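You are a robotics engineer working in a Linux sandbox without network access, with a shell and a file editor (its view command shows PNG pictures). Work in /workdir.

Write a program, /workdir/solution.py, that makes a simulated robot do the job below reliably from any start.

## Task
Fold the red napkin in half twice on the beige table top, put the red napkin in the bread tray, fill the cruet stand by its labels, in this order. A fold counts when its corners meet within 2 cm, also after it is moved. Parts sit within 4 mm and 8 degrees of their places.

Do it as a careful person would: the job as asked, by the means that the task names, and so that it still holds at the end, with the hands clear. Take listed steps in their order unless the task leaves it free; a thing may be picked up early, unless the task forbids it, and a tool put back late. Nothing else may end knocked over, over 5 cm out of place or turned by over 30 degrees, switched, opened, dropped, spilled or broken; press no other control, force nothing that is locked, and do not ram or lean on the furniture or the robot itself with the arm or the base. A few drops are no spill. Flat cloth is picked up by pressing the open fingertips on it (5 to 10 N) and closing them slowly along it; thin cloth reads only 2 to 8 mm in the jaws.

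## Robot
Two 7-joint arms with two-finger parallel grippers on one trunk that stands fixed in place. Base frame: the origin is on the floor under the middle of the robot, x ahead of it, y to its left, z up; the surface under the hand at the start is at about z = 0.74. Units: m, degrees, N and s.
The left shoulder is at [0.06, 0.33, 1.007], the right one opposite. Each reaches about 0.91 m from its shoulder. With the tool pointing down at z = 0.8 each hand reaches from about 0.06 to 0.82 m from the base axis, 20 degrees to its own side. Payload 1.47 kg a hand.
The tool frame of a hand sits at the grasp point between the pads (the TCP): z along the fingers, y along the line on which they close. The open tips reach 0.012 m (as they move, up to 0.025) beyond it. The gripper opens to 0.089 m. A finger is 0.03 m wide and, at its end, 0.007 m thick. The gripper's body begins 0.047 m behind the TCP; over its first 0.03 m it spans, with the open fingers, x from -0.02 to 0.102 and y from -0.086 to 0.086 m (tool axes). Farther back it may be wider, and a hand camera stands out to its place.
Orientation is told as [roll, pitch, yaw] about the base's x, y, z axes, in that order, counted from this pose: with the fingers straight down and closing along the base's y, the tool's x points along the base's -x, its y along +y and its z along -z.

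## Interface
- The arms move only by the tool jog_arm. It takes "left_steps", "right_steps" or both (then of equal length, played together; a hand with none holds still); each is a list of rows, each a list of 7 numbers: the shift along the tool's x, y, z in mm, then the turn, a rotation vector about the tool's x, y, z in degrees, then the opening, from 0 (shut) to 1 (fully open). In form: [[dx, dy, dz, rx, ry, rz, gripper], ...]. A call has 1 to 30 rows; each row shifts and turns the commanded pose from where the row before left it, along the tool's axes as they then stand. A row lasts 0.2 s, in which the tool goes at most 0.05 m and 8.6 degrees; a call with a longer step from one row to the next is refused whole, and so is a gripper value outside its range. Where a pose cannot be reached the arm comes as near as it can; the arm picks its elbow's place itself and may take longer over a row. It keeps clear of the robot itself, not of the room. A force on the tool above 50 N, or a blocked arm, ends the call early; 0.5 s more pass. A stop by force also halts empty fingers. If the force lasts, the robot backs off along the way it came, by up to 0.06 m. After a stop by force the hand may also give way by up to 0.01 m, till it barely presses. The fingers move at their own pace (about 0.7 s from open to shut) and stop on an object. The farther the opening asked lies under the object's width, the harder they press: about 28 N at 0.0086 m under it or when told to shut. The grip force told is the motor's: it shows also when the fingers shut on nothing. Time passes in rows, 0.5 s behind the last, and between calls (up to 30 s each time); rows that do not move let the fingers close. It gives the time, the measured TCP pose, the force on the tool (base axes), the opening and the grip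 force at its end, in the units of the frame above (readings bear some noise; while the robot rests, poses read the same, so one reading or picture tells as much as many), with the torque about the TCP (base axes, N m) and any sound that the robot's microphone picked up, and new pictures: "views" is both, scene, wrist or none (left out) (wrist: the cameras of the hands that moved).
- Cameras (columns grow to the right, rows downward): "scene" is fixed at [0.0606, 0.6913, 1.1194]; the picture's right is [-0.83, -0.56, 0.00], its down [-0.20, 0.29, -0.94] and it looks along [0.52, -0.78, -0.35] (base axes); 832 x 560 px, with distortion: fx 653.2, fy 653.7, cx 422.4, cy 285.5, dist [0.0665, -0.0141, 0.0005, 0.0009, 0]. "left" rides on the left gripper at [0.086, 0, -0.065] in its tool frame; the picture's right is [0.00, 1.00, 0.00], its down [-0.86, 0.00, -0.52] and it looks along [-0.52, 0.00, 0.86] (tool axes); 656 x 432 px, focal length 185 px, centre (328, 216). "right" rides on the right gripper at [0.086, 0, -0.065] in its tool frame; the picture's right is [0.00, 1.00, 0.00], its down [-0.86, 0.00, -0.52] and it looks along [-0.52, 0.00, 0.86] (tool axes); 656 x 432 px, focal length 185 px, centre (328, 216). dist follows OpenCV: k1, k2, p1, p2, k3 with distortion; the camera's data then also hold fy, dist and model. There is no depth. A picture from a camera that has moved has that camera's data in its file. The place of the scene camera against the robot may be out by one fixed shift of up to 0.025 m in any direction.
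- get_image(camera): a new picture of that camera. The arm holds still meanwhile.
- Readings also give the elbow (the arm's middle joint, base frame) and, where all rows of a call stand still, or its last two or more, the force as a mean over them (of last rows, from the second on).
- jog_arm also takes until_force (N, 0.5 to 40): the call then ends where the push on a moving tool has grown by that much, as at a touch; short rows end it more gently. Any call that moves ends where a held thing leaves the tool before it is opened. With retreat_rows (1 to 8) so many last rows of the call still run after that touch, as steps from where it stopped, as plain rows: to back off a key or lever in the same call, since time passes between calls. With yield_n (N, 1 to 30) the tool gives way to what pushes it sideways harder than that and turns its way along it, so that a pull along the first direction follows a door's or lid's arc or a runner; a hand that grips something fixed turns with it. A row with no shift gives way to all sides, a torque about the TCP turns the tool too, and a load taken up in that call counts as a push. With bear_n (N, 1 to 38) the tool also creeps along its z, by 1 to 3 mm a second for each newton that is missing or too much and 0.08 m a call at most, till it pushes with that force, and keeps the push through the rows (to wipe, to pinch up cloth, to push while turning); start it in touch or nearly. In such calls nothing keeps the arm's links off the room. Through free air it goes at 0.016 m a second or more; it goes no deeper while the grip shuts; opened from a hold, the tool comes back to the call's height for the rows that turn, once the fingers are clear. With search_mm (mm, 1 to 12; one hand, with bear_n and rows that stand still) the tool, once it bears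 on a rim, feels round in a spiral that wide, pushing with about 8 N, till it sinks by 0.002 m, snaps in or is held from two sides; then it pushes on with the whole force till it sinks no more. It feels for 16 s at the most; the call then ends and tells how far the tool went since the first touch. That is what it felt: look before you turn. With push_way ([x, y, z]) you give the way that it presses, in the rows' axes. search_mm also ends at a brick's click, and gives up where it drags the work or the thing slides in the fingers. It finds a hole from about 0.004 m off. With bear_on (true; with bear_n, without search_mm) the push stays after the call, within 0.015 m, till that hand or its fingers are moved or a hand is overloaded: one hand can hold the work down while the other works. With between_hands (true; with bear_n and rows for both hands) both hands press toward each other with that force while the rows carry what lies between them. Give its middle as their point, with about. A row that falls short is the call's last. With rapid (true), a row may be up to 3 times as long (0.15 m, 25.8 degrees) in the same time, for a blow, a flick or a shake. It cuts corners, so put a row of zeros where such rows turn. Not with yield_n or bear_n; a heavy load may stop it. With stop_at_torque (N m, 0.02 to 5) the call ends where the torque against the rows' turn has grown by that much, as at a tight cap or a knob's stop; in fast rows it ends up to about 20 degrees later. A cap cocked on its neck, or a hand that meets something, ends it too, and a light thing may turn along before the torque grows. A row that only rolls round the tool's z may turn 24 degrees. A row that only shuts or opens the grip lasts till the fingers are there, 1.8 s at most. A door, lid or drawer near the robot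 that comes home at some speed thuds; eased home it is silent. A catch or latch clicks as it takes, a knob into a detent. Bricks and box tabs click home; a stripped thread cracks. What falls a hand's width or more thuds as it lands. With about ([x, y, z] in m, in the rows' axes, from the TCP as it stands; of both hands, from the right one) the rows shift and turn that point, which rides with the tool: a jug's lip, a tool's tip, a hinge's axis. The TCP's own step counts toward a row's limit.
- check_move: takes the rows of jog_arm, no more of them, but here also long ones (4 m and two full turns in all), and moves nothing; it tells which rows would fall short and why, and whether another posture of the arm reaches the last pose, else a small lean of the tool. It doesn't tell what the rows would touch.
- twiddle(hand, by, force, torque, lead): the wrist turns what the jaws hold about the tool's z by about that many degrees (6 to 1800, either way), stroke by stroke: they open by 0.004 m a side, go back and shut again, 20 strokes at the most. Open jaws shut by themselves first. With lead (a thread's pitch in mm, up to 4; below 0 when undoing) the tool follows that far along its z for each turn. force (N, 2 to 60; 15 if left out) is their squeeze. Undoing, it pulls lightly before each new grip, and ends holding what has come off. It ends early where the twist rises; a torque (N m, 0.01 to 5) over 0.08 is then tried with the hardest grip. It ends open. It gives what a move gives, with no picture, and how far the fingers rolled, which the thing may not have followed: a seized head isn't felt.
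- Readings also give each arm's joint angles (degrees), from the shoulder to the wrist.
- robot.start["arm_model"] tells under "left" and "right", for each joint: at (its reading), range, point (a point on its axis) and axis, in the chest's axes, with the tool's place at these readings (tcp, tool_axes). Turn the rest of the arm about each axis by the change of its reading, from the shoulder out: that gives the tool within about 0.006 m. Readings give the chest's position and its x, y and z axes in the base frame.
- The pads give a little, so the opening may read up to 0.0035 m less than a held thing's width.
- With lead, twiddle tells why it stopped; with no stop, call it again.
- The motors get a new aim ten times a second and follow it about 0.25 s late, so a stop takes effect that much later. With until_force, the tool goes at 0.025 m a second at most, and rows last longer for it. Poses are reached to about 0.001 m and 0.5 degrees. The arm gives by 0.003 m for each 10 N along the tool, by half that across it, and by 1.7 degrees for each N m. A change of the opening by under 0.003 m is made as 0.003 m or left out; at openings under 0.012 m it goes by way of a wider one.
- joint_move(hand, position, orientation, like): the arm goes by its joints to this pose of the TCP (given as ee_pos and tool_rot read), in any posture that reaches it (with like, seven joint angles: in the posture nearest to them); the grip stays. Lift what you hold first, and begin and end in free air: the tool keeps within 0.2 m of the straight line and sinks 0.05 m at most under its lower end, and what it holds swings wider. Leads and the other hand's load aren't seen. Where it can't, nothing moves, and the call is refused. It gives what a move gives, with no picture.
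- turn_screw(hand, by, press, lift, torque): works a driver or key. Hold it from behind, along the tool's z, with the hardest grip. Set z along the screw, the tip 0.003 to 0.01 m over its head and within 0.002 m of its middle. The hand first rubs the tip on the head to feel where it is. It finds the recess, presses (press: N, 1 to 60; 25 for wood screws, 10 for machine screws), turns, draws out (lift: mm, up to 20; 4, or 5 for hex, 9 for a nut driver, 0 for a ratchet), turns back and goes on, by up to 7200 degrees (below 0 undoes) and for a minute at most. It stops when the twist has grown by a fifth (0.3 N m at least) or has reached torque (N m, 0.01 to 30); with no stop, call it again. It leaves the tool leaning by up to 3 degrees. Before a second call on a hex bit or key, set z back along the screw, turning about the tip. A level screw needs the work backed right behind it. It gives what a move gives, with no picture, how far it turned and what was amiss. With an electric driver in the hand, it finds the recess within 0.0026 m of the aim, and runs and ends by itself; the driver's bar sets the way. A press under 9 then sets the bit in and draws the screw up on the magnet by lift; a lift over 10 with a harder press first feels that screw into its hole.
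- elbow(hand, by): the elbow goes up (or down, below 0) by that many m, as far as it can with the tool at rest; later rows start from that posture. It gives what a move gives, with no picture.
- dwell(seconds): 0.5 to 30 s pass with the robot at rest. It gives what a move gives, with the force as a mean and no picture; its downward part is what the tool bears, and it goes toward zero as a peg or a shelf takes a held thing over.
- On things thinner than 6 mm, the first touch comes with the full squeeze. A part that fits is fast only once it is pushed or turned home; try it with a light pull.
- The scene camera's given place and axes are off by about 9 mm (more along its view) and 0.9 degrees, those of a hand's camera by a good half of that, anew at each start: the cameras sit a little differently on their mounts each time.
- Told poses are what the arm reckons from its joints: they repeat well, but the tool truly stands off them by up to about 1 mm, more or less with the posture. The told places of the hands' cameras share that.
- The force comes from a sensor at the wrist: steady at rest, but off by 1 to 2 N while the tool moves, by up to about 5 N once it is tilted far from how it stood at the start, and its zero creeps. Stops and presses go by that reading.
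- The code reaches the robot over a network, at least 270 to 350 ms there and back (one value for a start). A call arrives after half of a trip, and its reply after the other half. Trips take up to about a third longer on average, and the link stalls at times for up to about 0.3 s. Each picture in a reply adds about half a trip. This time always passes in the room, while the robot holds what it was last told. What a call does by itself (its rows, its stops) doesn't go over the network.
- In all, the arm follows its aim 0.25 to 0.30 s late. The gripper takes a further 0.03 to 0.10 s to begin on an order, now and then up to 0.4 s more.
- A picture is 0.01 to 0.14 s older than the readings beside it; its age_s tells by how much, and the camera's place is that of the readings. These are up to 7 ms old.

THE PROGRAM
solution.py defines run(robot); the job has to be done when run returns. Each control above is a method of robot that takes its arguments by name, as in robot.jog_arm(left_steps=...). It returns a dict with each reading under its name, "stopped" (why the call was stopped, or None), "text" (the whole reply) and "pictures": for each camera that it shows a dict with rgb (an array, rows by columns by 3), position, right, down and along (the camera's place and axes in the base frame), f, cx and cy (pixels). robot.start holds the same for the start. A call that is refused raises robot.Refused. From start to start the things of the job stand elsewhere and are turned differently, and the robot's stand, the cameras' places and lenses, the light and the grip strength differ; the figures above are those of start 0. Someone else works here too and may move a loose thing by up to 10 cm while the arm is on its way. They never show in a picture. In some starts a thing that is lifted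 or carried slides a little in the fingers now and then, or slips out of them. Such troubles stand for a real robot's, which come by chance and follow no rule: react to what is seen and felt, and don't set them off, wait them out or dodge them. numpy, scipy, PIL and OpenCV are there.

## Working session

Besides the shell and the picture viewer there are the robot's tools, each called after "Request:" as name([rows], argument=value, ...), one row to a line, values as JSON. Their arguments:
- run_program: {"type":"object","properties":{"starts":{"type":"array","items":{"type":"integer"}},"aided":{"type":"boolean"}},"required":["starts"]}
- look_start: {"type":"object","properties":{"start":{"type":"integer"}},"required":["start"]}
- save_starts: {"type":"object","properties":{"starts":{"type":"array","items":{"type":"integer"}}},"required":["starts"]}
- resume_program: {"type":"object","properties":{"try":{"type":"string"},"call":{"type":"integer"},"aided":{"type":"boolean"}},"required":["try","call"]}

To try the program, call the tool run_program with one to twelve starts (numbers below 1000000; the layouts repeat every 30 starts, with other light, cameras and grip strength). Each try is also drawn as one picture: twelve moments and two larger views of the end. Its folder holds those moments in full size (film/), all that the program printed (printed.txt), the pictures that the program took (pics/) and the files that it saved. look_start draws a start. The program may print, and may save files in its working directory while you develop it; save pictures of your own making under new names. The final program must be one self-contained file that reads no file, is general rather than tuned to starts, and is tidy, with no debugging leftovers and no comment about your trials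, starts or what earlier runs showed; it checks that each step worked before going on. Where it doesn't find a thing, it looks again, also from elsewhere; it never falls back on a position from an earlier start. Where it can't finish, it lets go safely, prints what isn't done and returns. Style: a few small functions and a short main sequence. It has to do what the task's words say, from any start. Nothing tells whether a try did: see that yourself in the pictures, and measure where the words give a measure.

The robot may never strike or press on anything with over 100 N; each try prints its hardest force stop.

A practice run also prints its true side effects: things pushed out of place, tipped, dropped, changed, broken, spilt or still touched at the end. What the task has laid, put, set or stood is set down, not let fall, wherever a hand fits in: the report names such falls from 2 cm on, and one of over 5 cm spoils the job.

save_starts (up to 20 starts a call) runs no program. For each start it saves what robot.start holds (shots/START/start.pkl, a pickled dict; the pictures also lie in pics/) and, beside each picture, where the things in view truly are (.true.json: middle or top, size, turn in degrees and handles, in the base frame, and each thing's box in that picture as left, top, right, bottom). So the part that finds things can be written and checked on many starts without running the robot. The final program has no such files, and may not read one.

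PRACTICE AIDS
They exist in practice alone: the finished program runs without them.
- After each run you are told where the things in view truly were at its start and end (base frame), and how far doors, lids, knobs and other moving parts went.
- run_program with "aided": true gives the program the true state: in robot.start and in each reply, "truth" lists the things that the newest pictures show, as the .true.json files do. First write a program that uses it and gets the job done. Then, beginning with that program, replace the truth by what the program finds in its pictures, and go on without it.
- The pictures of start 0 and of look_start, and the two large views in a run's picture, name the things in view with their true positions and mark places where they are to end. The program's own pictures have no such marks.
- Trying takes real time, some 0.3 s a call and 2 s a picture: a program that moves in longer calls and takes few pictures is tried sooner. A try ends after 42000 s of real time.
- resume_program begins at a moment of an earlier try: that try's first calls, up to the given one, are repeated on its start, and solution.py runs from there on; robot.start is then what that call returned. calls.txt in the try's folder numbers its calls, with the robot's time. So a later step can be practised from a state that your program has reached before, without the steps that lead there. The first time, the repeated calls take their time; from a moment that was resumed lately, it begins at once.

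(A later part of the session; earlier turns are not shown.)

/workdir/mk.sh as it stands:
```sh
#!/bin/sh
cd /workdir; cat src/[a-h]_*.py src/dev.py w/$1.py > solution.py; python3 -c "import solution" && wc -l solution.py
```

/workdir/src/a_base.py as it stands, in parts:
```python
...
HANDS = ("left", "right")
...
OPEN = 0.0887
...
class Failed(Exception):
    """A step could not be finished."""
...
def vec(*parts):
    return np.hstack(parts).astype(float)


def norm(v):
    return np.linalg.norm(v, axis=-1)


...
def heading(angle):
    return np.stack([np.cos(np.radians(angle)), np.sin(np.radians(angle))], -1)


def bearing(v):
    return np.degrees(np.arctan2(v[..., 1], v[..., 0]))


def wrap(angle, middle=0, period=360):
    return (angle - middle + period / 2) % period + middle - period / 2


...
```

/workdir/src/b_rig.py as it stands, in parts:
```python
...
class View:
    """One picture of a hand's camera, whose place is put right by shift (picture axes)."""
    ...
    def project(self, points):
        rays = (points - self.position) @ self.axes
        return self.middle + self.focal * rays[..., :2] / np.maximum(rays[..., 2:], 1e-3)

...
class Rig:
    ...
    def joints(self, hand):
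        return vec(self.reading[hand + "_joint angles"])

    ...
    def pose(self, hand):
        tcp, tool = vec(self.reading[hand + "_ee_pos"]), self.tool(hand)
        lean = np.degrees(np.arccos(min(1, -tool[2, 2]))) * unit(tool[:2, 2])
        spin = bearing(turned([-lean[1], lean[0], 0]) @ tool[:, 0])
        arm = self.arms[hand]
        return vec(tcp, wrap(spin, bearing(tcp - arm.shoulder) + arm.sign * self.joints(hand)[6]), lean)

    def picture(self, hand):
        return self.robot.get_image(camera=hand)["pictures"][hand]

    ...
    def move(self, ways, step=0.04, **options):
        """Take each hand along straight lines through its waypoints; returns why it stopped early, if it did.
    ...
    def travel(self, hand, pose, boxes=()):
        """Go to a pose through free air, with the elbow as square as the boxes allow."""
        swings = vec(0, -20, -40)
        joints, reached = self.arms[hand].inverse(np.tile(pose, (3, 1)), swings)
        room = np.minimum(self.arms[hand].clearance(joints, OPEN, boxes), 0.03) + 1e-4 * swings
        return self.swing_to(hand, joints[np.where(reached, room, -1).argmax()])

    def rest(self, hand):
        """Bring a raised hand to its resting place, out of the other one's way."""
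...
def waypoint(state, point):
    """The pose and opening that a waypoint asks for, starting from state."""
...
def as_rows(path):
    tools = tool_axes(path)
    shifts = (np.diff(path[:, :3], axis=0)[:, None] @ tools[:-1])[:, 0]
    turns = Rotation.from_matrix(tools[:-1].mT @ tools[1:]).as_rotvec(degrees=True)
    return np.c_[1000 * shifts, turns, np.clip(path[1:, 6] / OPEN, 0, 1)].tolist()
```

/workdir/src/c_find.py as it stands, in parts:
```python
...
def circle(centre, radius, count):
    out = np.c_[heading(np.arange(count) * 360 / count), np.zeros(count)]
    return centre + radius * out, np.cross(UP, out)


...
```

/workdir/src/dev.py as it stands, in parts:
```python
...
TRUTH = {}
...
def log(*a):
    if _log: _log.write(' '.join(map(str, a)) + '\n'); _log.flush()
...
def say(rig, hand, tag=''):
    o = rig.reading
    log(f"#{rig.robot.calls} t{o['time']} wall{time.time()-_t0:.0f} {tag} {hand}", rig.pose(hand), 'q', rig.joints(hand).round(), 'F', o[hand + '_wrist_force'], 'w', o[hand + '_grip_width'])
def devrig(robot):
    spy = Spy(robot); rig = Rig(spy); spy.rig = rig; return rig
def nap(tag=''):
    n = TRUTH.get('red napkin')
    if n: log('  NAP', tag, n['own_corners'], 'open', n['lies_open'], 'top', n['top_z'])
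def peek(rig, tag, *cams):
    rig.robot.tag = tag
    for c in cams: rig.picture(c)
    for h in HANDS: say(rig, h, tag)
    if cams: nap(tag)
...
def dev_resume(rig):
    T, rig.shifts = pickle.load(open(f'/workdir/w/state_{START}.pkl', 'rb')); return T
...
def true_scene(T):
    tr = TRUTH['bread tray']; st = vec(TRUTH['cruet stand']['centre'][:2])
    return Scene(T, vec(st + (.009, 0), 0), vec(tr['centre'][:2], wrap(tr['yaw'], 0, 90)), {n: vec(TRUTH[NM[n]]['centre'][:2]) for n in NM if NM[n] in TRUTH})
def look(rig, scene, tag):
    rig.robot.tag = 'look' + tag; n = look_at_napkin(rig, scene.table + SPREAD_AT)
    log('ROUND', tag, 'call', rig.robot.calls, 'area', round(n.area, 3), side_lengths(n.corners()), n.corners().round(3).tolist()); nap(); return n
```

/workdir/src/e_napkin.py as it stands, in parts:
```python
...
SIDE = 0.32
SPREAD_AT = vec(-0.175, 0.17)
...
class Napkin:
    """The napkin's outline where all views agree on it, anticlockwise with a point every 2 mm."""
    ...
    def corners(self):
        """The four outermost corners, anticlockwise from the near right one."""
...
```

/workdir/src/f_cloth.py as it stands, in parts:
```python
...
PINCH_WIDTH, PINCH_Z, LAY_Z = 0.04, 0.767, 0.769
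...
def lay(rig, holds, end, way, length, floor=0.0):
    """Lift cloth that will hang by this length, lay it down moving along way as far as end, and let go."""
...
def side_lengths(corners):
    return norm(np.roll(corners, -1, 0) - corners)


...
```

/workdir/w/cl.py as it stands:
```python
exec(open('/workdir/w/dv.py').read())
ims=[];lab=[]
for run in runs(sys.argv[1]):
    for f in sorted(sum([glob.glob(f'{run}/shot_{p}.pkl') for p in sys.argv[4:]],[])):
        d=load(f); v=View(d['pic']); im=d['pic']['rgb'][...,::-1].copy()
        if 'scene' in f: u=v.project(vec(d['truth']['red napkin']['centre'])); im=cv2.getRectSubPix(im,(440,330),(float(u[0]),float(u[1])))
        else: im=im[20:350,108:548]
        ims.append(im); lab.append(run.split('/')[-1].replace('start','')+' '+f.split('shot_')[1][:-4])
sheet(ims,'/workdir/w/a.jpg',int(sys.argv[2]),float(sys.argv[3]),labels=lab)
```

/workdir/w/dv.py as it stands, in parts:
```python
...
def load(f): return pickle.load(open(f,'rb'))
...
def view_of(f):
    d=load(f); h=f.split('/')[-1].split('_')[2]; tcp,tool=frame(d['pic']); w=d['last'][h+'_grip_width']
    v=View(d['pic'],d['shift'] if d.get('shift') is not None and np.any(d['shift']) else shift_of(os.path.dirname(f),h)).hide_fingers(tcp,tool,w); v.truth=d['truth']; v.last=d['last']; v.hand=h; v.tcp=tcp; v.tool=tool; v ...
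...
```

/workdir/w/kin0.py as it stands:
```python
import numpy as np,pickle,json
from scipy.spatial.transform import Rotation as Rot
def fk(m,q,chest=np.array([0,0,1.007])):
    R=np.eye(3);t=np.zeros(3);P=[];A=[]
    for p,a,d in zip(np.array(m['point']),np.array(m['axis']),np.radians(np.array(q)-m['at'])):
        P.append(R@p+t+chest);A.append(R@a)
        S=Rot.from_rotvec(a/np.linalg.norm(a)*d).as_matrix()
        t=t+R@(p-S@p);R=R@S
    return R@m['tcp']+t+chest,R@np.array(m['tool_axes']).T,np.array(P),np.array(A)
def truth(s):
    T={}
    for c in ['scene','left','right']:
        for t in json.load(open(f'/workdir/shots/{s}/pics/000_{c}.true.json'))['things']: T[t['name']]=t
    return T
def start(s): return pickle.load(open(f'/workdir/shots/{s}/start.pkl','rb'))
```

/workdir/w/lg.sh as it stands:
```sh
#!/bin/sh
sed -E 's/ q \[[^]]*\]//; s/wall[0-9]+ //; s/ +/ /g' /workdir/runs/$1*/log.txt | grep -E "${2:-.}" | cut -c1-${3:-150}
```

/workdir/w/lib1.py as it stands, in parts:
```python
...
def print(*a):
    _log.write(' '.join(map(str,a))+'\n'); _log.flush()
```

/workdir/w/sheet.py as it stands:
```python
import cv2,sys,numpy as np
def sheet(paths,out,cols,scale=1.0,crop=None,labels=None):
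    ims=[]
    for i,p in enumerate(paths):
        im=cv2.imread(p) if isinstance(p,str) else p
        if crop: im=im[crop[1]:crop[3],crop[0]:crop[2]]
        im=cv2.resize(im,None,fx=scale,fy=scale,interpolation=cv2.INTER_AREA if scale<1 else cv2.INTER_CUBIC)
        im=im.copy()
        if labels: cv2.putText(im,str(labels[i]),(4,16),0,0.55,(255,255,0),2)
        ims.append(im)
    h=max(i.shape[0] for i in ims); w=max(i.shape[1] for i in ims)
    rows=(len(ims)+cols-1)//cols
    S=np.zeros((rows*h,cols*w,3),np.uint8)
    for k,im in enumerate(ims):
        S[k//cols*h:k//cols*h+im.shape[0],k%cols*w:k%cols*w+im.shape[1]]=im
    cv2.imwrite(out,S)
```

View /workdir/w/a.jpg

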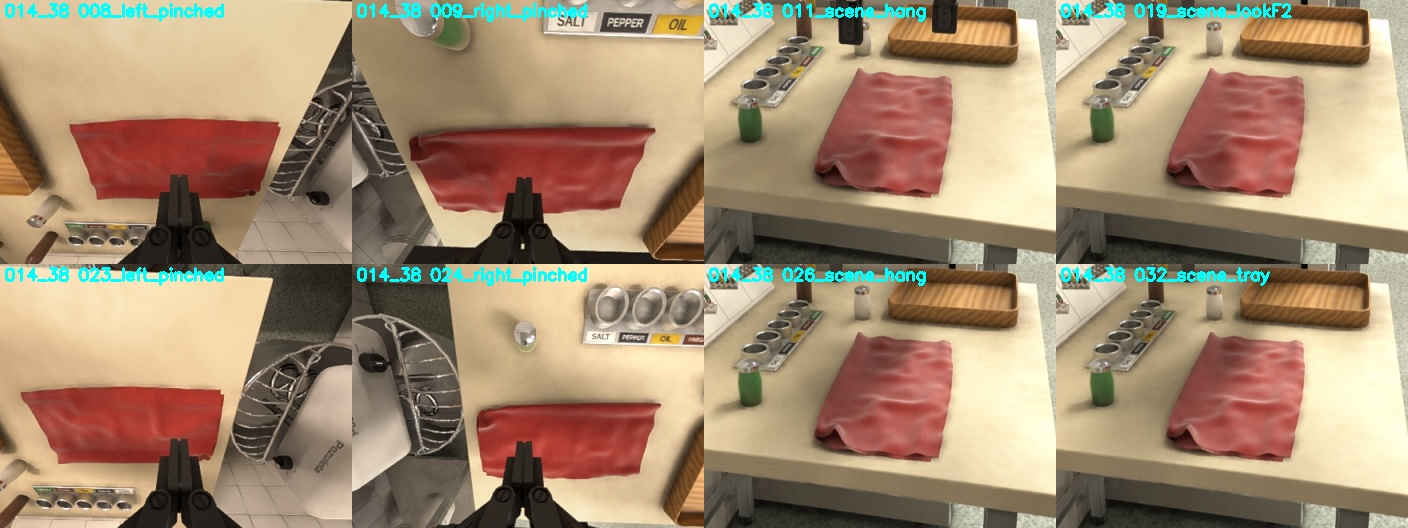

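```bash
cd /workdir && cat > w/x6.py <<'P'
def pair(rig,mid,z,ac,span,lean):
    return {h:dict(to=vec(mid+a.sign*span/2*heading(ac),z,ac+90-90*a.sign-(360 if a.sign<0 else 0),-a.sign*lean*heading(ac)),opening=.05) for h,a in rig.arms.items()}
def run(robot):
    rig=devrig(robot); spy=rig.robot
    try:
        T=vec(TRUTH['beige table top']['top'][:2]); mid=T+SPREAD_AT; tray=vec(TRUTH['bread tray']['centre'][:2])
        rig.travel('left', vec(.40, .22, 1.1, 90, 0, 0)); rig.rest('right')
        for h, s in zip(HANDS, (1, -1)): rig.travel(h, vec(mid + (0, .12 * s), 1.0, 90 * s, 0, 0))
        for m,ac in ((mid,90),(mid-(.07,0),90),(mid-(.07,0),110),(tray-(.065,0),90),(tray-(.065,0),70)):
            for lean in (0,10,20):
                rig.move(pair(rig,m,.86,ac,.22,lean),step=.048)
                w=pair(rig,m,.86,ac,.07,lean)
                st=rig.move({h:dict(w[h],rows=15) for h in HANDS})
                log(m,ac,lean,'span',norm(rig.pose('left')[:2]-rig.pose('right')[:2]).round(3),rig.pose('left'),rig.pose('right'),rig.joints('left').round(),rig.joints('right').round())
                if lean==0 and ac==90: log(rig.reading['text'][:400])
                rig.move(pair(rig,m,.9,ac,.22,lean),step=.048)
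    except Exception: log(traceback.format_exc())
P
./mk.sh x6
```

```text
843 solution.py
```

Request:
run_program(starts=[8,15], aided=true)

```text
start 8: the program ran to its end; ended at 122 s after 49 calls; force stops 2, the hardest at 67 N; side effects: none; picture: runs/015_start8/film.png
truly, at the start (base frame, m): red napkin middle [0.452, 0.065, 0.76], its own corners [[0.389, 0.176, 0.745], [0.433, 0.081, 0.74], [0.526, 0.013, 0.741], [0.428, 0.127, 0.794]], 22% lying open; beige table top top [0.66, -0.05, 0.74], turned -90.0 degrees; set basket top [0.44, -0.25, 0.744], turned -90.0 degrees; salt cellar middle [0.601, -0.137, 0.771], turned -137.0 degrees; pepper pot middle [0.712, -0.348, 0.771], turned 23.0 degrees; oil cruet middle [0.783, -0.368, 0.787], turned -87.0 degrees; vinegar cruet middle [0.735, -0.198, 0.787], turned 29.0 degrees; herb shaker middle [0.675, 0.195, 0.771], turned 3.0 degrees; bread tray middle [0.44, -0.25, 0.757], turned -90.0 degrees; cruet stand middle [0.712, -0.02, 0.752], turned -90.0 degrees
truly, at the end (base frame, m): red napkin middle [0.452, 0.065, 0.76], its own corners [[0.389, 0.176, 0.745], [0.433, 0.081, 0.74], [0.526, 0.013, 0.741], [0.428, 0.127, 0.794]], 22% lying open; beige table top top [0.66, -0.05, 0.74], turned -90.0 degrees; set basket top [0.44, -0.25, 0.744], turned -90.0 degrees; salt cellar middle [0.601, -0.137, 0.771], turned -137.0 degrees; pepper pot middle [0.712, -0.348, 0.771], turned 23.0 degrees; oil cruet middle [0.783, -0.368, 0.787], turned -87.0 degrees; vinegar cruet middle [0.735, -0.198, 0.787], turned 29.0 degrees; herb shaker middle [0.675, 0.195, 0.771], turned 3.0 degrees; bread tray middle [0.44, -0.25, 0.757], turned -90.0 degrees; cruet stand middle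 [0.712, -0.02, 0.752], turned -90.0 degrees; drinks fridge door middle [0.43, -0.737, 0.956], turned to 0.0 degrees (shut 0.0, open 112.0)
truly, parts that move: dough mixer speed dial turns from 0 (shut) to 120 (open) degrees: 0 at the start, 0 to 0 on the way, 0 at the end; dough mixer guard turns from 0 (shut) to 80 (open) degrees: 0 at the start, 0 to 0 on the way, 0 at the end; drinks fridge door turns from 0 (shut) to 112 (open) degrees: 0 at the start, 0 to 0 on the way, 0 at the end

start 15: the program ran to its end; ended at 124 s after 49 calls; force stops 1, the hardest at 50 N; side effects: none; picture: runs/015_start15/film.png
truly, at the start (base frame, m): red napkin middle [0.494, 0.176, 0.758], its own corners [[0.4, 0.266, 0.759], [0.472, 0.192, 0.741], [0.584, 0.123, 0.741], [0.462, 0.236, 0.772]], 22% lying open; beige table top top [0.66, 0.05, 0.74], turned -90.0 degrees; set basket top [0.427, -0.15, 0.744], turned -93.0 degrees; salt cellar middle [0.653, -0.237, 0.771], turned -123.0 degrees; pepper pot middle [0.619, -0.002, 0.771], turned 119.0 degrees; oil cruet middle [0.724, -0.211, 0.787], turned -72.0 degrees; vinegar cruet middle [0.668, -0.09, 0.787], turned 39.0 degrees; herb shaker middle [0.733, 0.26, 0.771], turned 95.0 degrees; bread tray middle [0.427, -0.15, 0.757], turned -93.0 degrees; cruet stand middle [0.712, 0.08, 0.752], turned -90.0 degrees; drinks fridge door middle [0.43, -0.637, 0.956], turned to 0.0 degrees (shut 0.0, open 112.0)
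truly, at the end (base frame, m): red napkin middle [0.494, 0.176, 0.758], its own corners [[0.4, 0.266, 0.759], [0.472, 0.192, 0.741], [0.584, 0.123, 0.741], [0.462, 0.236, 0.772]], 22% lying open; beige table top top [0.66, 0.05, 0.74], turned -90.0 degrees; set basket top [0.427, -0.15, 0.744], turned -93.0 degrees; salt cellar middle [0.653, -0.237, 0.771], turned -123.0 degrees; pepper pot middle [0.619, -0.002, 0.771], turned 119.0 degrees; oil cruet middle [0.724, -0.211, 0.787], turned -72.0 degrees; vinegar cruet middle [0.668, -0.09, 0.787], turned 39.0 degrees; herb shaker middle [0.733, 0.26, 0.771], turned 95.0 degrees; bread tray middle [0.427, -0.15, 0.757], turned -93.0 degrees; cruet stand middle [0.712, 0.08, 0.752], turned -90.0 degrees; drinks fridge door middle [0.43, -0.637, 0.956], turned to 0.0 degrees (shut 0.0, open 112.0)
truly, parts that move: drinks fridge door turns from 0 (shut) to 112 (open) degrees: 0 at the start, 0 to 0 on the way, 0 at the end; dough mixer speed dial turns from 0 (shut) to 120 (open) degrees: 0 at the start, 0 to 0 on the way, 0 at the end; dough mixer guard turns from 0 (shut) to 80 (open) degrees: 0 at the start, 0 to 0 on the way, 0 at the end
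```

```bash
cd /workdir; w/lg.sh 015_start8 . 260 | grep -vE '^(left|right|chest|time)' | head -24;  w/lg.sh 015_start15 'span|STOP' 110
```

```text
 #6 t20.8 STOP stopped in row 15 (left hand): the arm was blocked (hand on the other arm); the commanded 
[0.485 0.12 ] 90 0 span 0.109 [ 0.488 0.175 0.858 90.893 -0.58 -1.309] [ 0.489 0.066 0.858 -90.102 0.202 1.4 ] [ 17. 6. 2. 129. 2. 45. 109.] [ 39. 27. 4. 99. -1. 53. 134.]
[0.485 0.12 ] 90 10 span 0.077 [ 0.485 0.159 0.861 90.281 -0.145 -10.801] [ 0.486 0.082 0.858 -90.091 -0.082 10.7 ] [ 17. 5. 2. 132. 16. 42. 97.] [ 36. 25. 6. 104. 8. 44. 126.]
[0.485 0.12 ] 90 20 span 0.07 [ 0.485 0.155 0.86 89.818 0.032 -20.1 ] [ 0.485 0.085 0.859 -90.1 0.035 19.8 ] [ 16. 4. 0. 133. 30. 41. 83.] [ 33. 23. 8. 110. 20. 36. 115.]
 #15 t41.2 STOP stopped in row 15 (left hand): the arm was blocked (hand on the other arm); the commanded 
[0.415 0.12 ] 90 0 span 0.106 [ 0.417 0.173 0.858 90.98 -0.855 -2.615] [ 0.419 0.067 0.858 -90.1 0.004 2.1 ] [ 15. -6. 8. 143. 5. 42. 110.] [ 40. 19. 7. 112. -1. 48. 138.]
[0.415 0.12 ] 90 10 span 0.077 [ 0.415 0.158 0.86 90.39 -0.025 -10.9 ] [ 0.416 0.081 0.86 -89.71 0.042 11.2 ] [ 17. -7. 5. 145. 17. 39. 99.] [ 39. 16. 9. 118. 8. 38. 130.]
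[0.415 0.12 ] 90 20 span 0.07 [ 0.415 0.155 0.86 90. 0. -20.1 ] [ 0.415 0.085 0.861 -89.718 -0.003 20. ] [ 19. -7. 0. 147. 32. 38. 84.] [ 37. 14. 9. 123. 23. 30. 117.]
 #24 t62.5 STOP stopped in row 15 (left hand): the arm was blocked (hand on the other arm); the commanded 
[0.415 0.12 ] 110 0 span 0.107 [ 0.399 0.168 0.857 110.39 0.135 -2.084] [ 0.437 0.068 0.857 -70.301 -0.411 1.446] [ 9. -9. 16. 146. 6. 41. 130.] [ 40. 21. 7. 108. -2. 50. 118.]
[0.415 0.12 ] 110 10 span 0.078 [ 0.403 0.155 0.86 109.891 3.582 -10.189] [ 0.429 0.082 0.859 -70.2 -3.624 10.067] [ 13. -11. 12. 150. 18. 34. 120.] [ 36. 20. 9. 111. 9. 44. 109.]
[0.415 0.12 ] 110 20 span 0.071 [ 0.404 0.153 0.86 109.882 6.746 -18.935] [ 0.428 0.087 0.859 -70. -6.806 18.7 ] [ 20. -13. 4. 154. 34. 29. 105.] [ 33. 19. 12. 114. 22. 41. 97.]
 #33 t84.6 STOP stopped in row 15 (left hand): the arm was blocked (hand on the other arm); the commanded 
[ 0.375 -0.25 ] 90 0 span 0.102 [ 0.378 -0.198 0.857 89.414 0.468 -3.105] [ 0.375 -0.301 0.858 -90.979 -0.641 3.412] [ 39. 35. 25. 91. -16. 54. 157.] [ 6. -20. -3. 156. 4. 44. 92.]
[ 0.375 -0.25 ] 90 10 span 0.076 [ 0.376 -0.214 0.86 89.519 0.108 -10.701] [ 0.374 -0.289 0.86 -90.667 -0.151 12.403] [ 38. 33. 24. 96. -10. 45. 154.] [ 9. -20. -8. 157. 14. 44. 82.]
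 #38 t94.5 STOP stopped in row 2 (right hand): the force on the tool passed its limit at 50 N (the reading
[ 0.375 -0.25 ] 90 20 span 0.07 [ 0.378 -0.215 0.86 90.118 0.137 -19.9 ] [ 0.374 -0.285 0.86 -90.236 0.275 20.399] [ 34. 30. 27. 105. -4. 31. 148.] [ 10. -20. -13. 157. 23. 45. 71.]
 #40 t100.7 STOP stopped in row 2 (right hand): the force on the tool passed its limit at 67 N (the reading
 #42 t106.7 STOP stopped in row 15 (left hand): the arm was blocked (hand on the other arm); the commanded 
[ 0.375 -0.25 ] 70 0 span 0.104 [ 0.397 -0.201 0.859 69.524 0.155 -2.727] [ 0.359 -0.298 0.856 -111.066 -0.299 3.116] [ 39. 37. 24. 87. -16. 57. 136.] [ -0. -23. 5. 160. 7. 44. 110.]
[ 0.375 -0.25 ] 70 10 span 0.077 [ 0.39 -0.213 0.859 69.748 -3.31 -10.397] [ 0.363 -0.285 0.859 -110.49 3.793 10.432] [ 36. 36. 25. 91. -8. 49. 131.] [ 4. -26. -0. 162. 16. 40. 102.]
[ 0.375 -0.25 ] 70 20 span 0.07 [ 0.388 -0.217 0.86 70.4 -6.675 -18.747] [ 0.364 -0.283 0.86 -109.936 7.068 18.924] [ 31. 34. 29. 97. 1. 40. 124.] [ 9. -27. -10. 165. 24. 38. 91.]
 #6 t21.8 STOP stopped in row 15 (left hand): the arm was blocked (hand on the other arm); the commanded 
[0.485 0.22 ] 90 0 span 0.105 [ 0.487 0.275 0.858 91.188 -0.554 -2.212] [ 0.488 0.17 0.858 -89.607 0.387 1.903
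[0.485 0.22 ] 90 10 span 0.077 [ 0.486 0.259 0.86 90.642 -0.468 -11.106] [ 0.488 0.181 0.86 -89.947 0.484 10.8
[0.485 0.22 ] 90 20 span 0.07 [ 0.485 0.255 0.859 90.047 -0.271 -19.9 ] [ 0.485 0.185 0.861 -89.982 -0.102 19.
 #15 t42.2 STOP stopped in row 15 (left hand): the arm was blocked (hand on the other arm); the commanded 
[0.415 0.22 ] 90 0 span 0.105 [ 0.416 0.272 0.858 90.885 -0.766 -2.212] [ 0.419 0.167 0.856 -89.502 0.083 2.00
[0.415 0.22 ] 90 10 span 0.077 [ 0.416 0.258 0.859 90.271 -0.244 -11.001] [ 0.417 0.181 0.86 -89.849 0.464 11.
[0.415 0.22 ] 90 20 span 0.07 [ 0.414 0.254 0.86 89.917 0.067 -19.8 ] [ 0.416 0.184 0.86 -90.283 0.002 19.8 ] 
 #24 t62.4 STOP stopped in row 15 (left hand): the arm was blocked (hand on the other arm); the commanded 
[0.415 0.22 ] 110 0 span 0.106 [ 0.398 0.268 0.858 110.888 0.024 -2.025] [ 0.438 0.169 0.858 -69.904 -0.268 1.
[0.415 0.22 ] 110 10 span 0.077 [ 0.403 0.256 0.859 110.252 3.344 -10.491] [ 0.43 0.183 0.86 -70.481 -3.828 10
[0.415 0.22 ] 110 20 span 0.07 [ 0.404 0.253 0.86 110.118 7.003 -18.841] [ 0.427 0.187 0.861 -70.147 -7.029 18
 #33 t85.2 STOP stopped in row 15 (left hand): the arm was blocked (hand on the other arm); the commanded 
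[ 0.362 -0.15 ] 90 0 span 0.103 [ 0.365 -0.098 0.858 89.703 0.084 -3. ] [ 0.362 -0.201 0.857 -90.984 -0.548 3.
[ 0.362 -0.15 ] 90 10 span 0.074 [ 0.361 -0.115 0.859 89.854 0.567 -10.302] [ 0.361 -0.189 0.861 -90.355 -0.31
 #37 t94.1 STOP stopped in row 2 (right hand): the force on the tool passed its limit at 50 N (the reading
[ 0.362 -0.15 ] 90 20 span 0.081 [ 0.362 -0.114 0.859 89.982 -0.102 -20. ] [ 0.359 -0.196 0.861 -91.204 -1.751
 #40 t102.4 STOP stopped in row 2 (right hand): the arm was blocked; the commanded pose is now the measured
 #42 t108.2 STOP stopped in row 15 (left hand): the arm was blocked (hand on the other arm); the commanded 
[ 0.362 -0.15 ] 70 0 span 0.106 [ 0.383 -0.098 0.857 69.9 -0.653 -1.784] [ 0.346 -0.197 0.857 -110.481 -0.33 2
[ 0.362 -0.15 ] 70 10 span 0.077 [ 0.377 -0.113 0.859 70.09 -3.873 -10.403] [ 0.349 -0.185 0.859 -110.19 3.669
[ 0.362 -0.15 ] 70 20 span 0.073 [ 0.375 -0.116 0.86 70.165 -6.967 -18.748] [ 0.35 -0.184 0.859 -109.565 6.517
```

```bash
cd /workdir && python3 - <<'P'
exec(open('w/dv.py').read())
ims=[];lab=[]
run='/workdir/runs/012_start8'
for f in sorted(glob.glob(f'{run}/shot_*_right_look*.pkl')+glob.glob(f'{run}/shot_*_right_laid.pkl')+glob.glob(f'{run}/shot_*_scene_hang.pkl'))[3:]:
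    d=load(f); v=View(d['pic']) if 'scene' in f else view_of(f); im=d['pic']['rgb'][...,::-1].copy()
    c=vec(d['truth']['red napkin']['own_corners'][3]); u=v.project(c); r=int(.06*v.focal/norm(c-v.position))
    im=cv2.resize(cv2.getRectSubPix(im,(2*r,2*r),(float(u[0]),float(u[1]))),(240,240),interpolation=cv2.INTER_CUBIC); cv2.circle(im,(120,120),2,(255,255,0),-1)
    ims.append(im); lab.append(f.split('shot_')[1][:-4])
sheet(ims,'w/a.jpg',6,1,labels=lab)
P
python3 - <<'P'
import sys; sys.path.insert(0,'/workdir/w')
exec(open('/workdir/w/kin0.py').read())
import numpy as np
o=[]
for s in range(30):
    t=truth(s); T=np.array(t['beige table top']['top'][:2]); tr=t['bread tray']
    o.append((s,*(np.array(tr['centre'][:2])-T).round(2).tolist(),round((tr['yaw']+45)%90-45)))
print(sorted(o,key=lambda r:r[2]))
P
```

```text
Traceback (most recent call last):
  File "<stdin>", line 6, in <module>
KeyError: 'bread tray'
```

View /workdir/w/a.jpg

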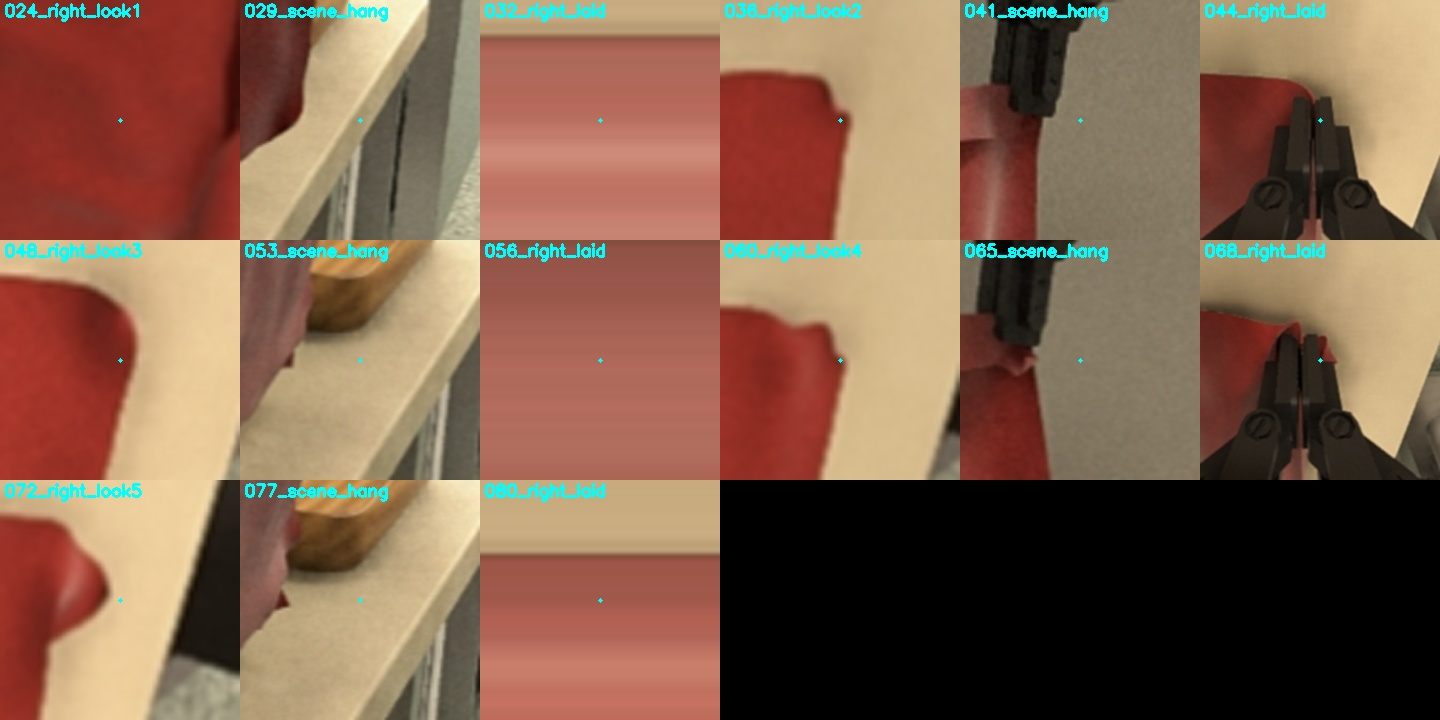

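```bash
cd /workdir && for s in 15 45 38; do echo == $s; grep -B14 'ROUND F1' runs/012_start$s/log.txt | sed -E 's/ q \[[^]]*\]//; s/wall[0-9]+ //; s/ +/ /g' | grep -E 'NAP|pinched|laid left|laid right' | cut -c1-140; done; cat w/kin0.py | head -20
python3 - <<'P'
import sys; sys.path.insert(0,'/workdir/w')
exec(open('/workdir/w/kin0.py').read())
import numpy as np
o=[]
for s in range(30):
    t=truth(s)
    if 'bread tray' not in t: continue
    T=np.array(t['beige table top']['top'][:2]); tr=t['bread tray']
    o.append((s,*(np.array(tr['centre'][:2])-T).round(2).tolist(),round((tr['yaw']+45)%90-45)))
print(sorted(o,key=lambda r:r[2]))
P
```

```text
== 15
 NAP hang [[0.662, 0.054, 0.754], [0.675, 0.06, 1.033], [0.659, 0.386, 1.031], [0.647, 0.371, 0.751]] open 0.07 top 1.054
#68 t179.2 laid left [ 0.35 0.364 0.768 90. 0. -0.1 ] F [-0.3, -2.4, -0.2] w 0.002
#68 t179.2 laid right [ 0.35 0.076 0.769 89.8 0.5 -0.102] F [0.3, 2.7, 1.9] w 0.002
 NAP laid [[0.641, 0.051, 0.741], [0.349, 0.051, 0.742], [0.336, 0.386, 0.741], [0.64, 0.376, 0.741]] open 0.91 top 0.755
 NAP [[0.641, 0.051, 0.741], [0.33, 0.052, 0.744], [0.317, 0.379, 0.745], [0.64, 0.376, 0.741]] open 0.95 top 0.752
#75 t201.7 pinched left [ 0.479 0.359 0.782 90.7 0. 0. ] F [-0.3, 0.5, -0.2] w 0.002
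#75 t201.7 pinched right [ 0.482 0.074 0.781 -89. -0.096 -0.202] F [0.0, -0.1, 0.5] w 0.002
 NAP hang [[0.396, 0.047, 0.763], [0.393, 0.054, 0.761], [0.385, 0.383, 0.75], [0.398, 0.373, 0.75]] open 0.08 top 0.914
#80 t208.0 laid left [ 0.576 0.364 0.77 90.2 -0. 0.1 ] F [-0.4, -0.1, -0.2] w 0.002
#80 t208.0 laid right [ 0.575 0.075 0.768 -90.3 -0.1 0.001] F [0.1, 0.1, 0.7] w 0.002
 NAP laid [[0.441, 0.044, 0.741], [0.432, 0.055, 0.753], [0.423, 0.383, 0.744], [0.426, 0.374, 0.741]] open 0.48 top 0.758
== 45
 NAP hang [[0.325, 0.402, 0.758], [0.316, 0.383, 1.032], [0.308, 0.058, 1.032], [0.339, 0.086, 0.754]] open 0.13 top 1.056
#34 t79.5 laid left [ 0.62 0.362 0.769 89.9 -0.1 0.1 ] F [-0.3, 0.2, 0.2] w 0.0019
#34 t79.5 laid right [ 0.62 0.079 0.768 -90. -0.1 0. ] F [0.1, 0.4, -0.1] w 0.0019
 NAP laid [[0.333, 0.402, 0.741], [0.637, 0.384, 0.741], [0.633, 0.059, 0.741], [0.33, 0.08, 0.742]] open 0.9 top 0.762
 NAP [[0.333, 0.402, 0.741], [0.651, 0.385, 0.741], [0.65, 0.058, 0.741], [0.33, 0.08, 0.742]] open 0.94 top 0.753
#41 t99.4 pinched left [ 0.488 0.372 0.782 90.5 0.097 0.301] F [-0.4, -0.4, -0.5] w 0.0016
#41 t99.4 pinched right [ 0.489 0.087 0.78 -89.5 -0.5 -0.004] F [0.1, 0.5, 0.0] w 0.0016
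 NAP hang [[0.571, 0.397, 0.763], [0.59, 0.378, 0.751], [0.581, 0.048, 0.75], [0.58, 0.072, 0.752]] open 0.1 top 0.912
#46 t105.7 laid left [ 0.396 0.364 0.769 90.1 0.001 -0.3 ] F [-0.2, -1.2, 0.9] w 0.0016
#46 t105.7 laid right [ 0.396 0.075 0.769 -89.9 0. -0.1 ] F [-0.1, 1.4, 0.5] w 0.0016
 NAP laid [[0.512, 0.405, 0.744], [0.536, 0.384, 0.742], [0.546, 0.049, 0.741], [0.543, 0.077, 0.741]] open 0.48 top 0.755
== 38
 NAP hang [[0.674, -0.039, 1.041], [0.662, 0.284, 1.031], [0.67, 0.308, 0.751], [0.669, -0.006, 0.741]] open 0.09 top 1.054
#44 t118.3 laid left [ 0.35 0.264 0.77 90. 0.1 0. ] F [0.0, -0.1, 0.1] w 0.002
#44 t118.3 laid right [ 0.351 -0.025 0.767 90.1 0.1 0. ] F [0.4, 0.1, 0.7] w 0.002
 NAP laid [[0.351, -0.042, 0.743], [0.337, 0.284, 0.741], [0.639, 0.31, 0.741], [0.656, -0.012, 0.742]] open 0.93 top 0.757
 NAP [[0.352, -0.039, 0.741], [0.316, 0.283, 0.741], [0.639, 0.31, 0.741], [0.656, -0.012, 0.742]] open 0.95 top 0.754
#51 t146.6 pinched left [ 0.481 0.281 0.782 93. -0.2 -0.01 ] F [0.2, -0.8, -0.3] w 0.0017
#51 t146.6 pinched right [ 0.496 -0.006 0.782 -86.7 -0.006 0.1 ] F [0.2, 1.2, -0.2] w 0.0017
 NAP hang [[0.408, -0.043, 0.756], [0.385, 0.271, 0.751], [0.411, 0.281, 0.751], [0.412, -0.038, 0.754]] open 0.09 top 0.91
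#56 t153.3 laid left [ 0.575 0.265 0.769 89.7 -0.102 -0.399] F [0.0, -2.5, 0.2] w 0.0017
#56 t153.3 laid right [ 0.576 -0.027 0.769 -89.9 0.1 0. ] F [0.4, 2.8, 0.5] w 0.0017
 NAP laid [[0.428, -0.055, 0.741], [0.425, 0.276, 0.743], [0.433, 0.283, 0.741], [0.435, -0.043, 0.741]] open 0.48 top 0.759
import numpy as np,pickle,json
from scipy.spatial.transform import Rotation as Rot
def fk(m,q,chest=np.array([0,0,1.007])):
    R=np.eye(3);t=np.zeros(3);P=[];A=[]
    for p,a,d in zip(np.array(m['point']),np.array(m['axis']),np.radians(np.array(q)-m['at'])):
        P.append(R@p+t+chest);A.append(R@a)
        S=Rot.from_rotvec(a/np.linalg.norm(a)*d).as_matrix()
        t=t+R@(p-S@p);R=R@S
    return R@m['tcp']+t+chest,R@np.array(m['tool_axes']).T,np.array(P),np.array(A)
def truth(s):
    T={}
    for c in ['scene','left','right']:
        for t in json.load(open(f'/workdir/shots/{s}/pics/000_{c}.true.json'))['things']: T[t['name']]=t
    return T
def start(s): return pickle.load(open(f'/workdir/shots/{s}/start.pkl','rb'))
[(28, -0.16, -0.23, 0), (12, -0.2, -0.22, -1), (3, -0.2, -0.21, -4), (13, -0.14, -0.21, 1), (14, -0.18, -0.21, -6), (24, -0.23, -0.21, -2), (0, -0.23, -0.2, 1), (4, -0.24, -0.2, 2), (7, -0.21, -0.2, 5), (8, -0.22, -0.2, 0), (9, -0.22, -0.2, 3), (10, -0.24, -0.2, -1), (11, -0.17, -0.2, -10), (15, -0.23, -0.2, -3), (1, -0.22, -0.19, 6), (18, -0.2, -0.19, 19), (6, -0.22, -0.18, 9), (16, -0.23, -0.18, 1), (23, -0.22, -0.18, 0), (25, -0.23, -0.18, -3), (26, -0.24, -0.18, 5), (29, -0.24, -0.18, -3), (19, -0.22, -0.17, 11), (21, -0.23, -0.16, 5), (5, -0.19, -0.15, 3), (2, -0.21, -0.14, -2), (22, -0.24, -0.13, 0)]
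```

```bash
cd /workdir && cat > w/x6.py <<'P'
def pair(rig,mid,z,ac,span,lean):
    return {h:dict(to=vec(mid+a.sign*span/2*heading(ac),z,wrap(ac+90-90*a.sign,bearing(mid-a.shoulder[:2])),-a.sign*lean*heading(ac)),opening=.05) for h,a in rig.arms.items()}
def check(rig,ways):
    rows={h+'_steps':as_rows(np.array([vec(rig.pose(h),.05),waypoint(vec(rig.pose(h),.05),w)])) for h,w in ways.items()}
    return rig.robot.r.check_move(**rows)['text'][:420].replace('\n',' ')
def run(robot):
    rig=devrig(robot); spy=rig.robot
    try:
        T=dev_resume(rig); mid=vec(.5,.118)
        rig.move({'left':dict(to=vec(.39,.35,1.03))})
        rig.travel('right',vec(.62,.118,.92,0,0,0)); rig.travel('left',vec(.38,.3,.92,-178,0,0)); rig.move({'left':dict(to=vec(.38,.118,.92))})
        for h in HANDS: say(rig,h); log(rig.joints(h), rig.reading[h+'_elbow'])
        for lean in (0,10,20,30): log(lean,check(rig,pair(rig,mid,.77,180,.12,lean)))
    except Exception: log(traceback.format_exc())
P
./mk.sh x6
```

```text
840 solution.py
```

Request:
resume_program(try="012_start38", call=60, aided=true)

```text
start 38: the program ran to its end; ended at 176 s after 8 calls; force stops 0; side effects: none; picture: runs/016_start38/film.png
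truly, at the start (base frame, m): red napkin middle [0.452, 0.065, 0.76], its own corners [[0.389, 0.176, 0.745], [0.433, 0.081, 0.74], [0.526, 0.013, 0.741], [0.428, 0.127, 0.794]], 22% lying open; beige table top top [0.66, -0.05, 0.74], turned -90.0 degrees; set basket top [0.44, -0.25, 0.744], turned -90.0 degrees; salt cellar middle [0.601, -0.137, 0.771], turned -137.0 degrees; pepper pot middle [0.712, -0.348, 0.771], turned 23.0 degrees; oil cruet middle [0.783, -0.368, 0.787], turned -87.0 degrees; vinegar cruet middle [0.735, -0.198, 0.787], turned 29.0 degrees; herb shaker middle [0.675, 0.195, 0.771], turned 3.0 degrees; bread tray middle [0.44, -0.25, 0.757], turned -90.0 degrees
truly, at the end (base frame, m): red napkin middle [0.5, 0.119, 0.743], its own corners [[0.43, -0.052, 0.741], [0.414, 0.274, 0.742], [0.423, 0.281, 0.741], [0.437, -0.041, 0.741]], 49% lying open; beige table top top [0.66, -0.05, 0.74], turned -90.0 degrees; set basket top [0.44, -0.25, 0.744], turned -90.0 degrees; salt cellar middle [0.601, -0.137, 0.771], turned -137.0 degrees; pepper pot middle [0.712, -0.348, 0.771], turned 23.0 degrees; oil cruet middle [0.783, -0.368, 0.787], turned -87.0 degrees; vinegar cruet middle [0.735, -0.198, 0.787], turned 29.0 degrees; herb shaker middle [0.678, 0.194, 0.771], turned 2.0 degrees; cruet stand middle [0.712, -0.02, 0.752], turned -90.0 degrees; cruet set leaflet middle [0.919, -0.05, 0.873], turned -90.0 degrees; bread tray middle [0.44, -0.25, 0.757], turned -90.0 degrees
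truly, parts that move: dough mixer guard turns from 0 (shut) to 80 (open) degrees: 0 at the start, 0 to 0 on the way, 0 at the end; dough mixer speed dial turns from 0 (shut) to 120 (open) degrees: 0 at the start, 0 to 0 on the way, 0 at the end
```

```bash
cd /workdir; w/lg.sh 016 . 450
```

```text
#4 t174.5 left [ 0.379 0.119 0.92 -177.9 -0.1 -0.004] F [0.0, -0.1, 0.1] w 0.0887
[ 40.7 -13.4 -6.9 139.1 -1.9 54.3 -142.9] [0.0512, 0.346, 1.3039]
#4 t174.5 right [0.612 0.111 0.918 0.001 0.4 0.3 ] F [0.4, 0.3, 0.1] w 0.0887
[38.1 62. 2. 30. -1.8 87.5 39.1] [0.2818, -0.154, 1.098]
0 left hand would fall short: row 1 (row 1: the arm would meet the other arm; short by 0.033 m and 0.0 degrees; another posture of the arm reaches the last pose)
10 every row is in reach
20 right hand would fall short: row 1 (row 1: the arm is stretched; short by 0.078 m and 10.0 degrees; no clear posture reaches the last pose from here; it does with the tool turned by [10.0, -11.0, -4.0] degrees about the base axes)
30 right hand would fall short: row 1 (row 1: the arm is stretched; short by 0.136 m and 27.0 degrees; no clear posture reaches the last pose from here; it does with the tool turned by [18.0, -21.0, -11.0] degrees about the base axes)
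```

```bash
cd /workdir && cat > w/x5.py <<'P'
def pinch2(rig, poses, opening, force, rows):
    rig.move({hand: [dict(to=pose + (0, 0, 0.08, 0, 0, 0), opening=opening), dict(to=pose, rows=3)] for hand, pose in poses.items()}, step=0.048)
    if max(norm(rig.pose(h)[:2]-p[:2]) for h,p in poses.items())>.004: peek(rig,'short'); raise Failed('short')
    rig.move({hand: dict(opening=0, rows=rows) for hand in poses}, bear_n=force)
    rig.move({hand: dict(by=(0, 0, 0.02)) for hand in poses})
    peek(rig, 'pinched', *poses)
def in_reach(arm,point,spin,level=False):
    return vec(point,spin,-9*heading(spin))
def look2(rig, sc, tag, mid):
    rig.robot.tag='look'+tag
    rig.move({h:dict(to=vec(mid+(-.095*a.sign,0),.95),lean=(0,0),opening=OPEN) for h,a in rig.arms.items()},step=.048)
    n=Napkin([rig.look(h) for h in HANDS],mid); log('ROUND',tag,round(n.area,3),side_lengths(n.corners()),n.corners().round(3).tolist()); nap(); rig.picture('scene'); return n
def run(robot):
    rig=devrig(robot); spy=rig.robot
    try:
        T=dev_resume(rig); sc=true_scene(T); mid=vec(.49,.12)
        rig.move({'left':dict(to=vec(.39,.35,1.03))})
        rig.travel('right',vec(.60,.118,.92,0,0,0)); rig.travel('left',vec(.39,.3,.92,-178,0,0)); rig.move({'left':dict(to=vec(.39,.118,.92))})
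        poses={'left':in_reach(0,vec(.426+.016,.117,PINCH_Z+.002),-178.6),'right':in_reach(0,vec(.575-.014,.12,PINCH_Z+.002),1.4)}
        pinch2(rig,poses,.05,10,6)
        holds={'left':(vec(-.061,0),-180),'right':(vec(.061,0),0)}
        lay(rig,holds,vec(.49,.02),vec(0,-1),SIDE/2,.002)
        n=look2(rig,sc,'F2',vec(.49,.1))
        poses={h:in_reach(0,vec(vec(.49,.02)+o,PINCH_Z+.003),s) for h,(o,s) in holds.items()}
        pinch2(rig,poses,.04,10,4)
        lay(rig,holds,vec(.49,.02),vec(0,-1),SIDE/2,.002)
        n=look2(rig,sc,'F3',vec(.49,.1))
    except Exception: log(traceback.format_exc())
P
./mk.sh x5
```

```text
854 solution.py
```

Request:
resume_program(try="012_start38", call=60, aided=true)

```text
start 38: the program ran to its end; ended at 216 s after 34 calls; force stops 0; side effects: none; picture: runs/017_start38/film.png
truly, at the start (base frame, m): red napkin middle [0.452, 0.065, 0.76], its own corners [[0.389, 0.176, 0.745], [0.433, 0.081, 0.74], [0.526, 0.013, 0.741], [0.428, 0.127, 0.794]], 22% lying open; beige table top top [0.66, -0.05, 0.74], turned -90.0 degrees; set basket top [0.44, -0.25, 0.744], turned -90.0 degrees; salt cellar middle [0.601, -0.137, 0.771], turned -137.0 degrees; pepper pot middle [0.712, -0.348, 0.771], turned 23.0 degrees; oil cruet middle [0.783, -0.368, 0.787], turned -87.0 degrees; vinegar cruet middle [0.735, -0.198, 0.787], turned 29.0 degrees; herb shaker middle [0.675, 0.195, 0.771], turned 3.0 degrees; bread tray middle [0.44, -0.25, 0.757], turned -90.0 degrees
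truly, at the end (base frame, m): red napkin middle [0.505, 0.14, 0.755], its own corners [[0.402, 0.139, 0.751], [0.407, 0.145, 0.748], [0.443, 0.2, 0.741], [0.448, 0.083, 0.741]], 20% lying open; beige table top top [0.66, -0.05, 0.74], turned -90.0 degrees; set basket top [0.44, -0.25, 0.744], turned -90.0 degrees; salt cellar middle [0.601, -0.137, 0.771], turned -137.0 degrees; pepper pot middle [0.712, -0.348, 0.771], turned 23.0 degrees; oil cruet middle [0.783, -0.368, 0.787], turned -87.0 degrees; vinegar cruet middle [0.735, -0.198, 0.787], turned 29.0 degrees; herb shaker middle [0.678, 0.194, 0.771], turned 2.0 degrees; cruet stand middle [0.712, -0.02, 0.752], turned -90.0 degrees; cruet set leaflet middle [0.919, -0.05, 0.873], turned -90.0 degrees; bread tray middle [0.44, -0.25, 0.757], turned -90.0 degrees
truly, parts that move: dough mixer speed dial turns from 0 (shut) to 120 (open) degrees: 0 at the start, 0 to 0 on the way, 0 at the end; dough mixer guard turns from 0 (shut) to 80 (open) degrees: 0 at the start, 0 to 0 on the way, 0 at the end
```

```bash
cd /workdir; w/lg.sh 017 'NAP|pinched|ROUND|STOP|Fail|short' 150; python3 w/cl.py '017*' 6 .7 '*_scene_*' '*pinched' '*laid' '*look*'
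```

```text
#9 t182.5 pinched left [ 0.444 0.116 0.782 -178.484 9.092 0.439] F [0.1, -0.2, 0.2] w 0.002
#9 t182.5 pinched right [ 0.561 0.12 0.779 1.4 -8.997 -0.22 ] F [0.3, 0.4, 0.5] w 0.0029
 NAP pinched [[0.44, -0.035, 0.741], [0.434, 0.262, 0.742], [0.445, 0.27, 0.741], [0.452, -0.029, 0.741]] open 0.43 top 0.775
 NAP hang [[0.4, 0.139, 0.751], [0.411, 0.156, 0.751], [0.443, 0.195, 0.741], [0.449, 0.084, 0.741]] open 0.16 top 0.909
 NAP laid [[0.405, 0.152, 0.746], [0.415, 0.146, 0.742], [0.443, 0.196, 0.741], [0.45, 0.084, 0.741]] open 0.17 top 0.892
ROUND F2 0.2 [0.154 0.136 0.163 0.104] [[0.42, 0.075], [0.574, 0.071], [0.578, 0.206], [0.417, 0.179]]
 NAP [[0.402, 0.139, 0.751], [0.407, 0.145, 0.748], [0.443, 0.2, 0.741], [0.448, 0.083, 0.741]] open 0.2 top 0.803
#24 t202.3 pinched left [ 0.429 0.02 0.781 -180.108 8.8 -0.116] F [0.1, 0.1, 0.1] w 0.0
#24 t202.3 pinched right [ 0.549 0.02 0.779 0. -9. -0. ] F [0.2, 0.4, -0.1] w 0.0
 NAP pinched [[0.402, 0.139, 0.751], [0.407, 0.145, 0.748], [0.443, 0.2, 0.741], [0.448, 0.083, 0.741]] open 0.2 top 0.803
 NAP hang [[0.402, 0.139, 0.751], [0.407, 0.145, 0.748], [0.443, 0.2, 0.741], [0.448, 0.083, 0.741]] open 0.2 top 0.803
 NAP laid [[0.402, 0.139, 0.751], [0.407, 0.145, 0.748], [0.443, 0.2, 0.741], [0.448, 0.083, 0.741]] open 0.2 top 0.803
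ROUND F3 0.2 [0.154 0.136 0.164 0.103] [[0.42, 0.075], [0.574, 0.071], [0.577, 0.207], [0.416, 0.178]]
 NAP [[0.402, 0.139, 0.751], [0.407, 0.145, 0.748], [0.443, 0.2, 0.741], [0.448, 0.083, 0.741]] open 0.2 top 0.803
```

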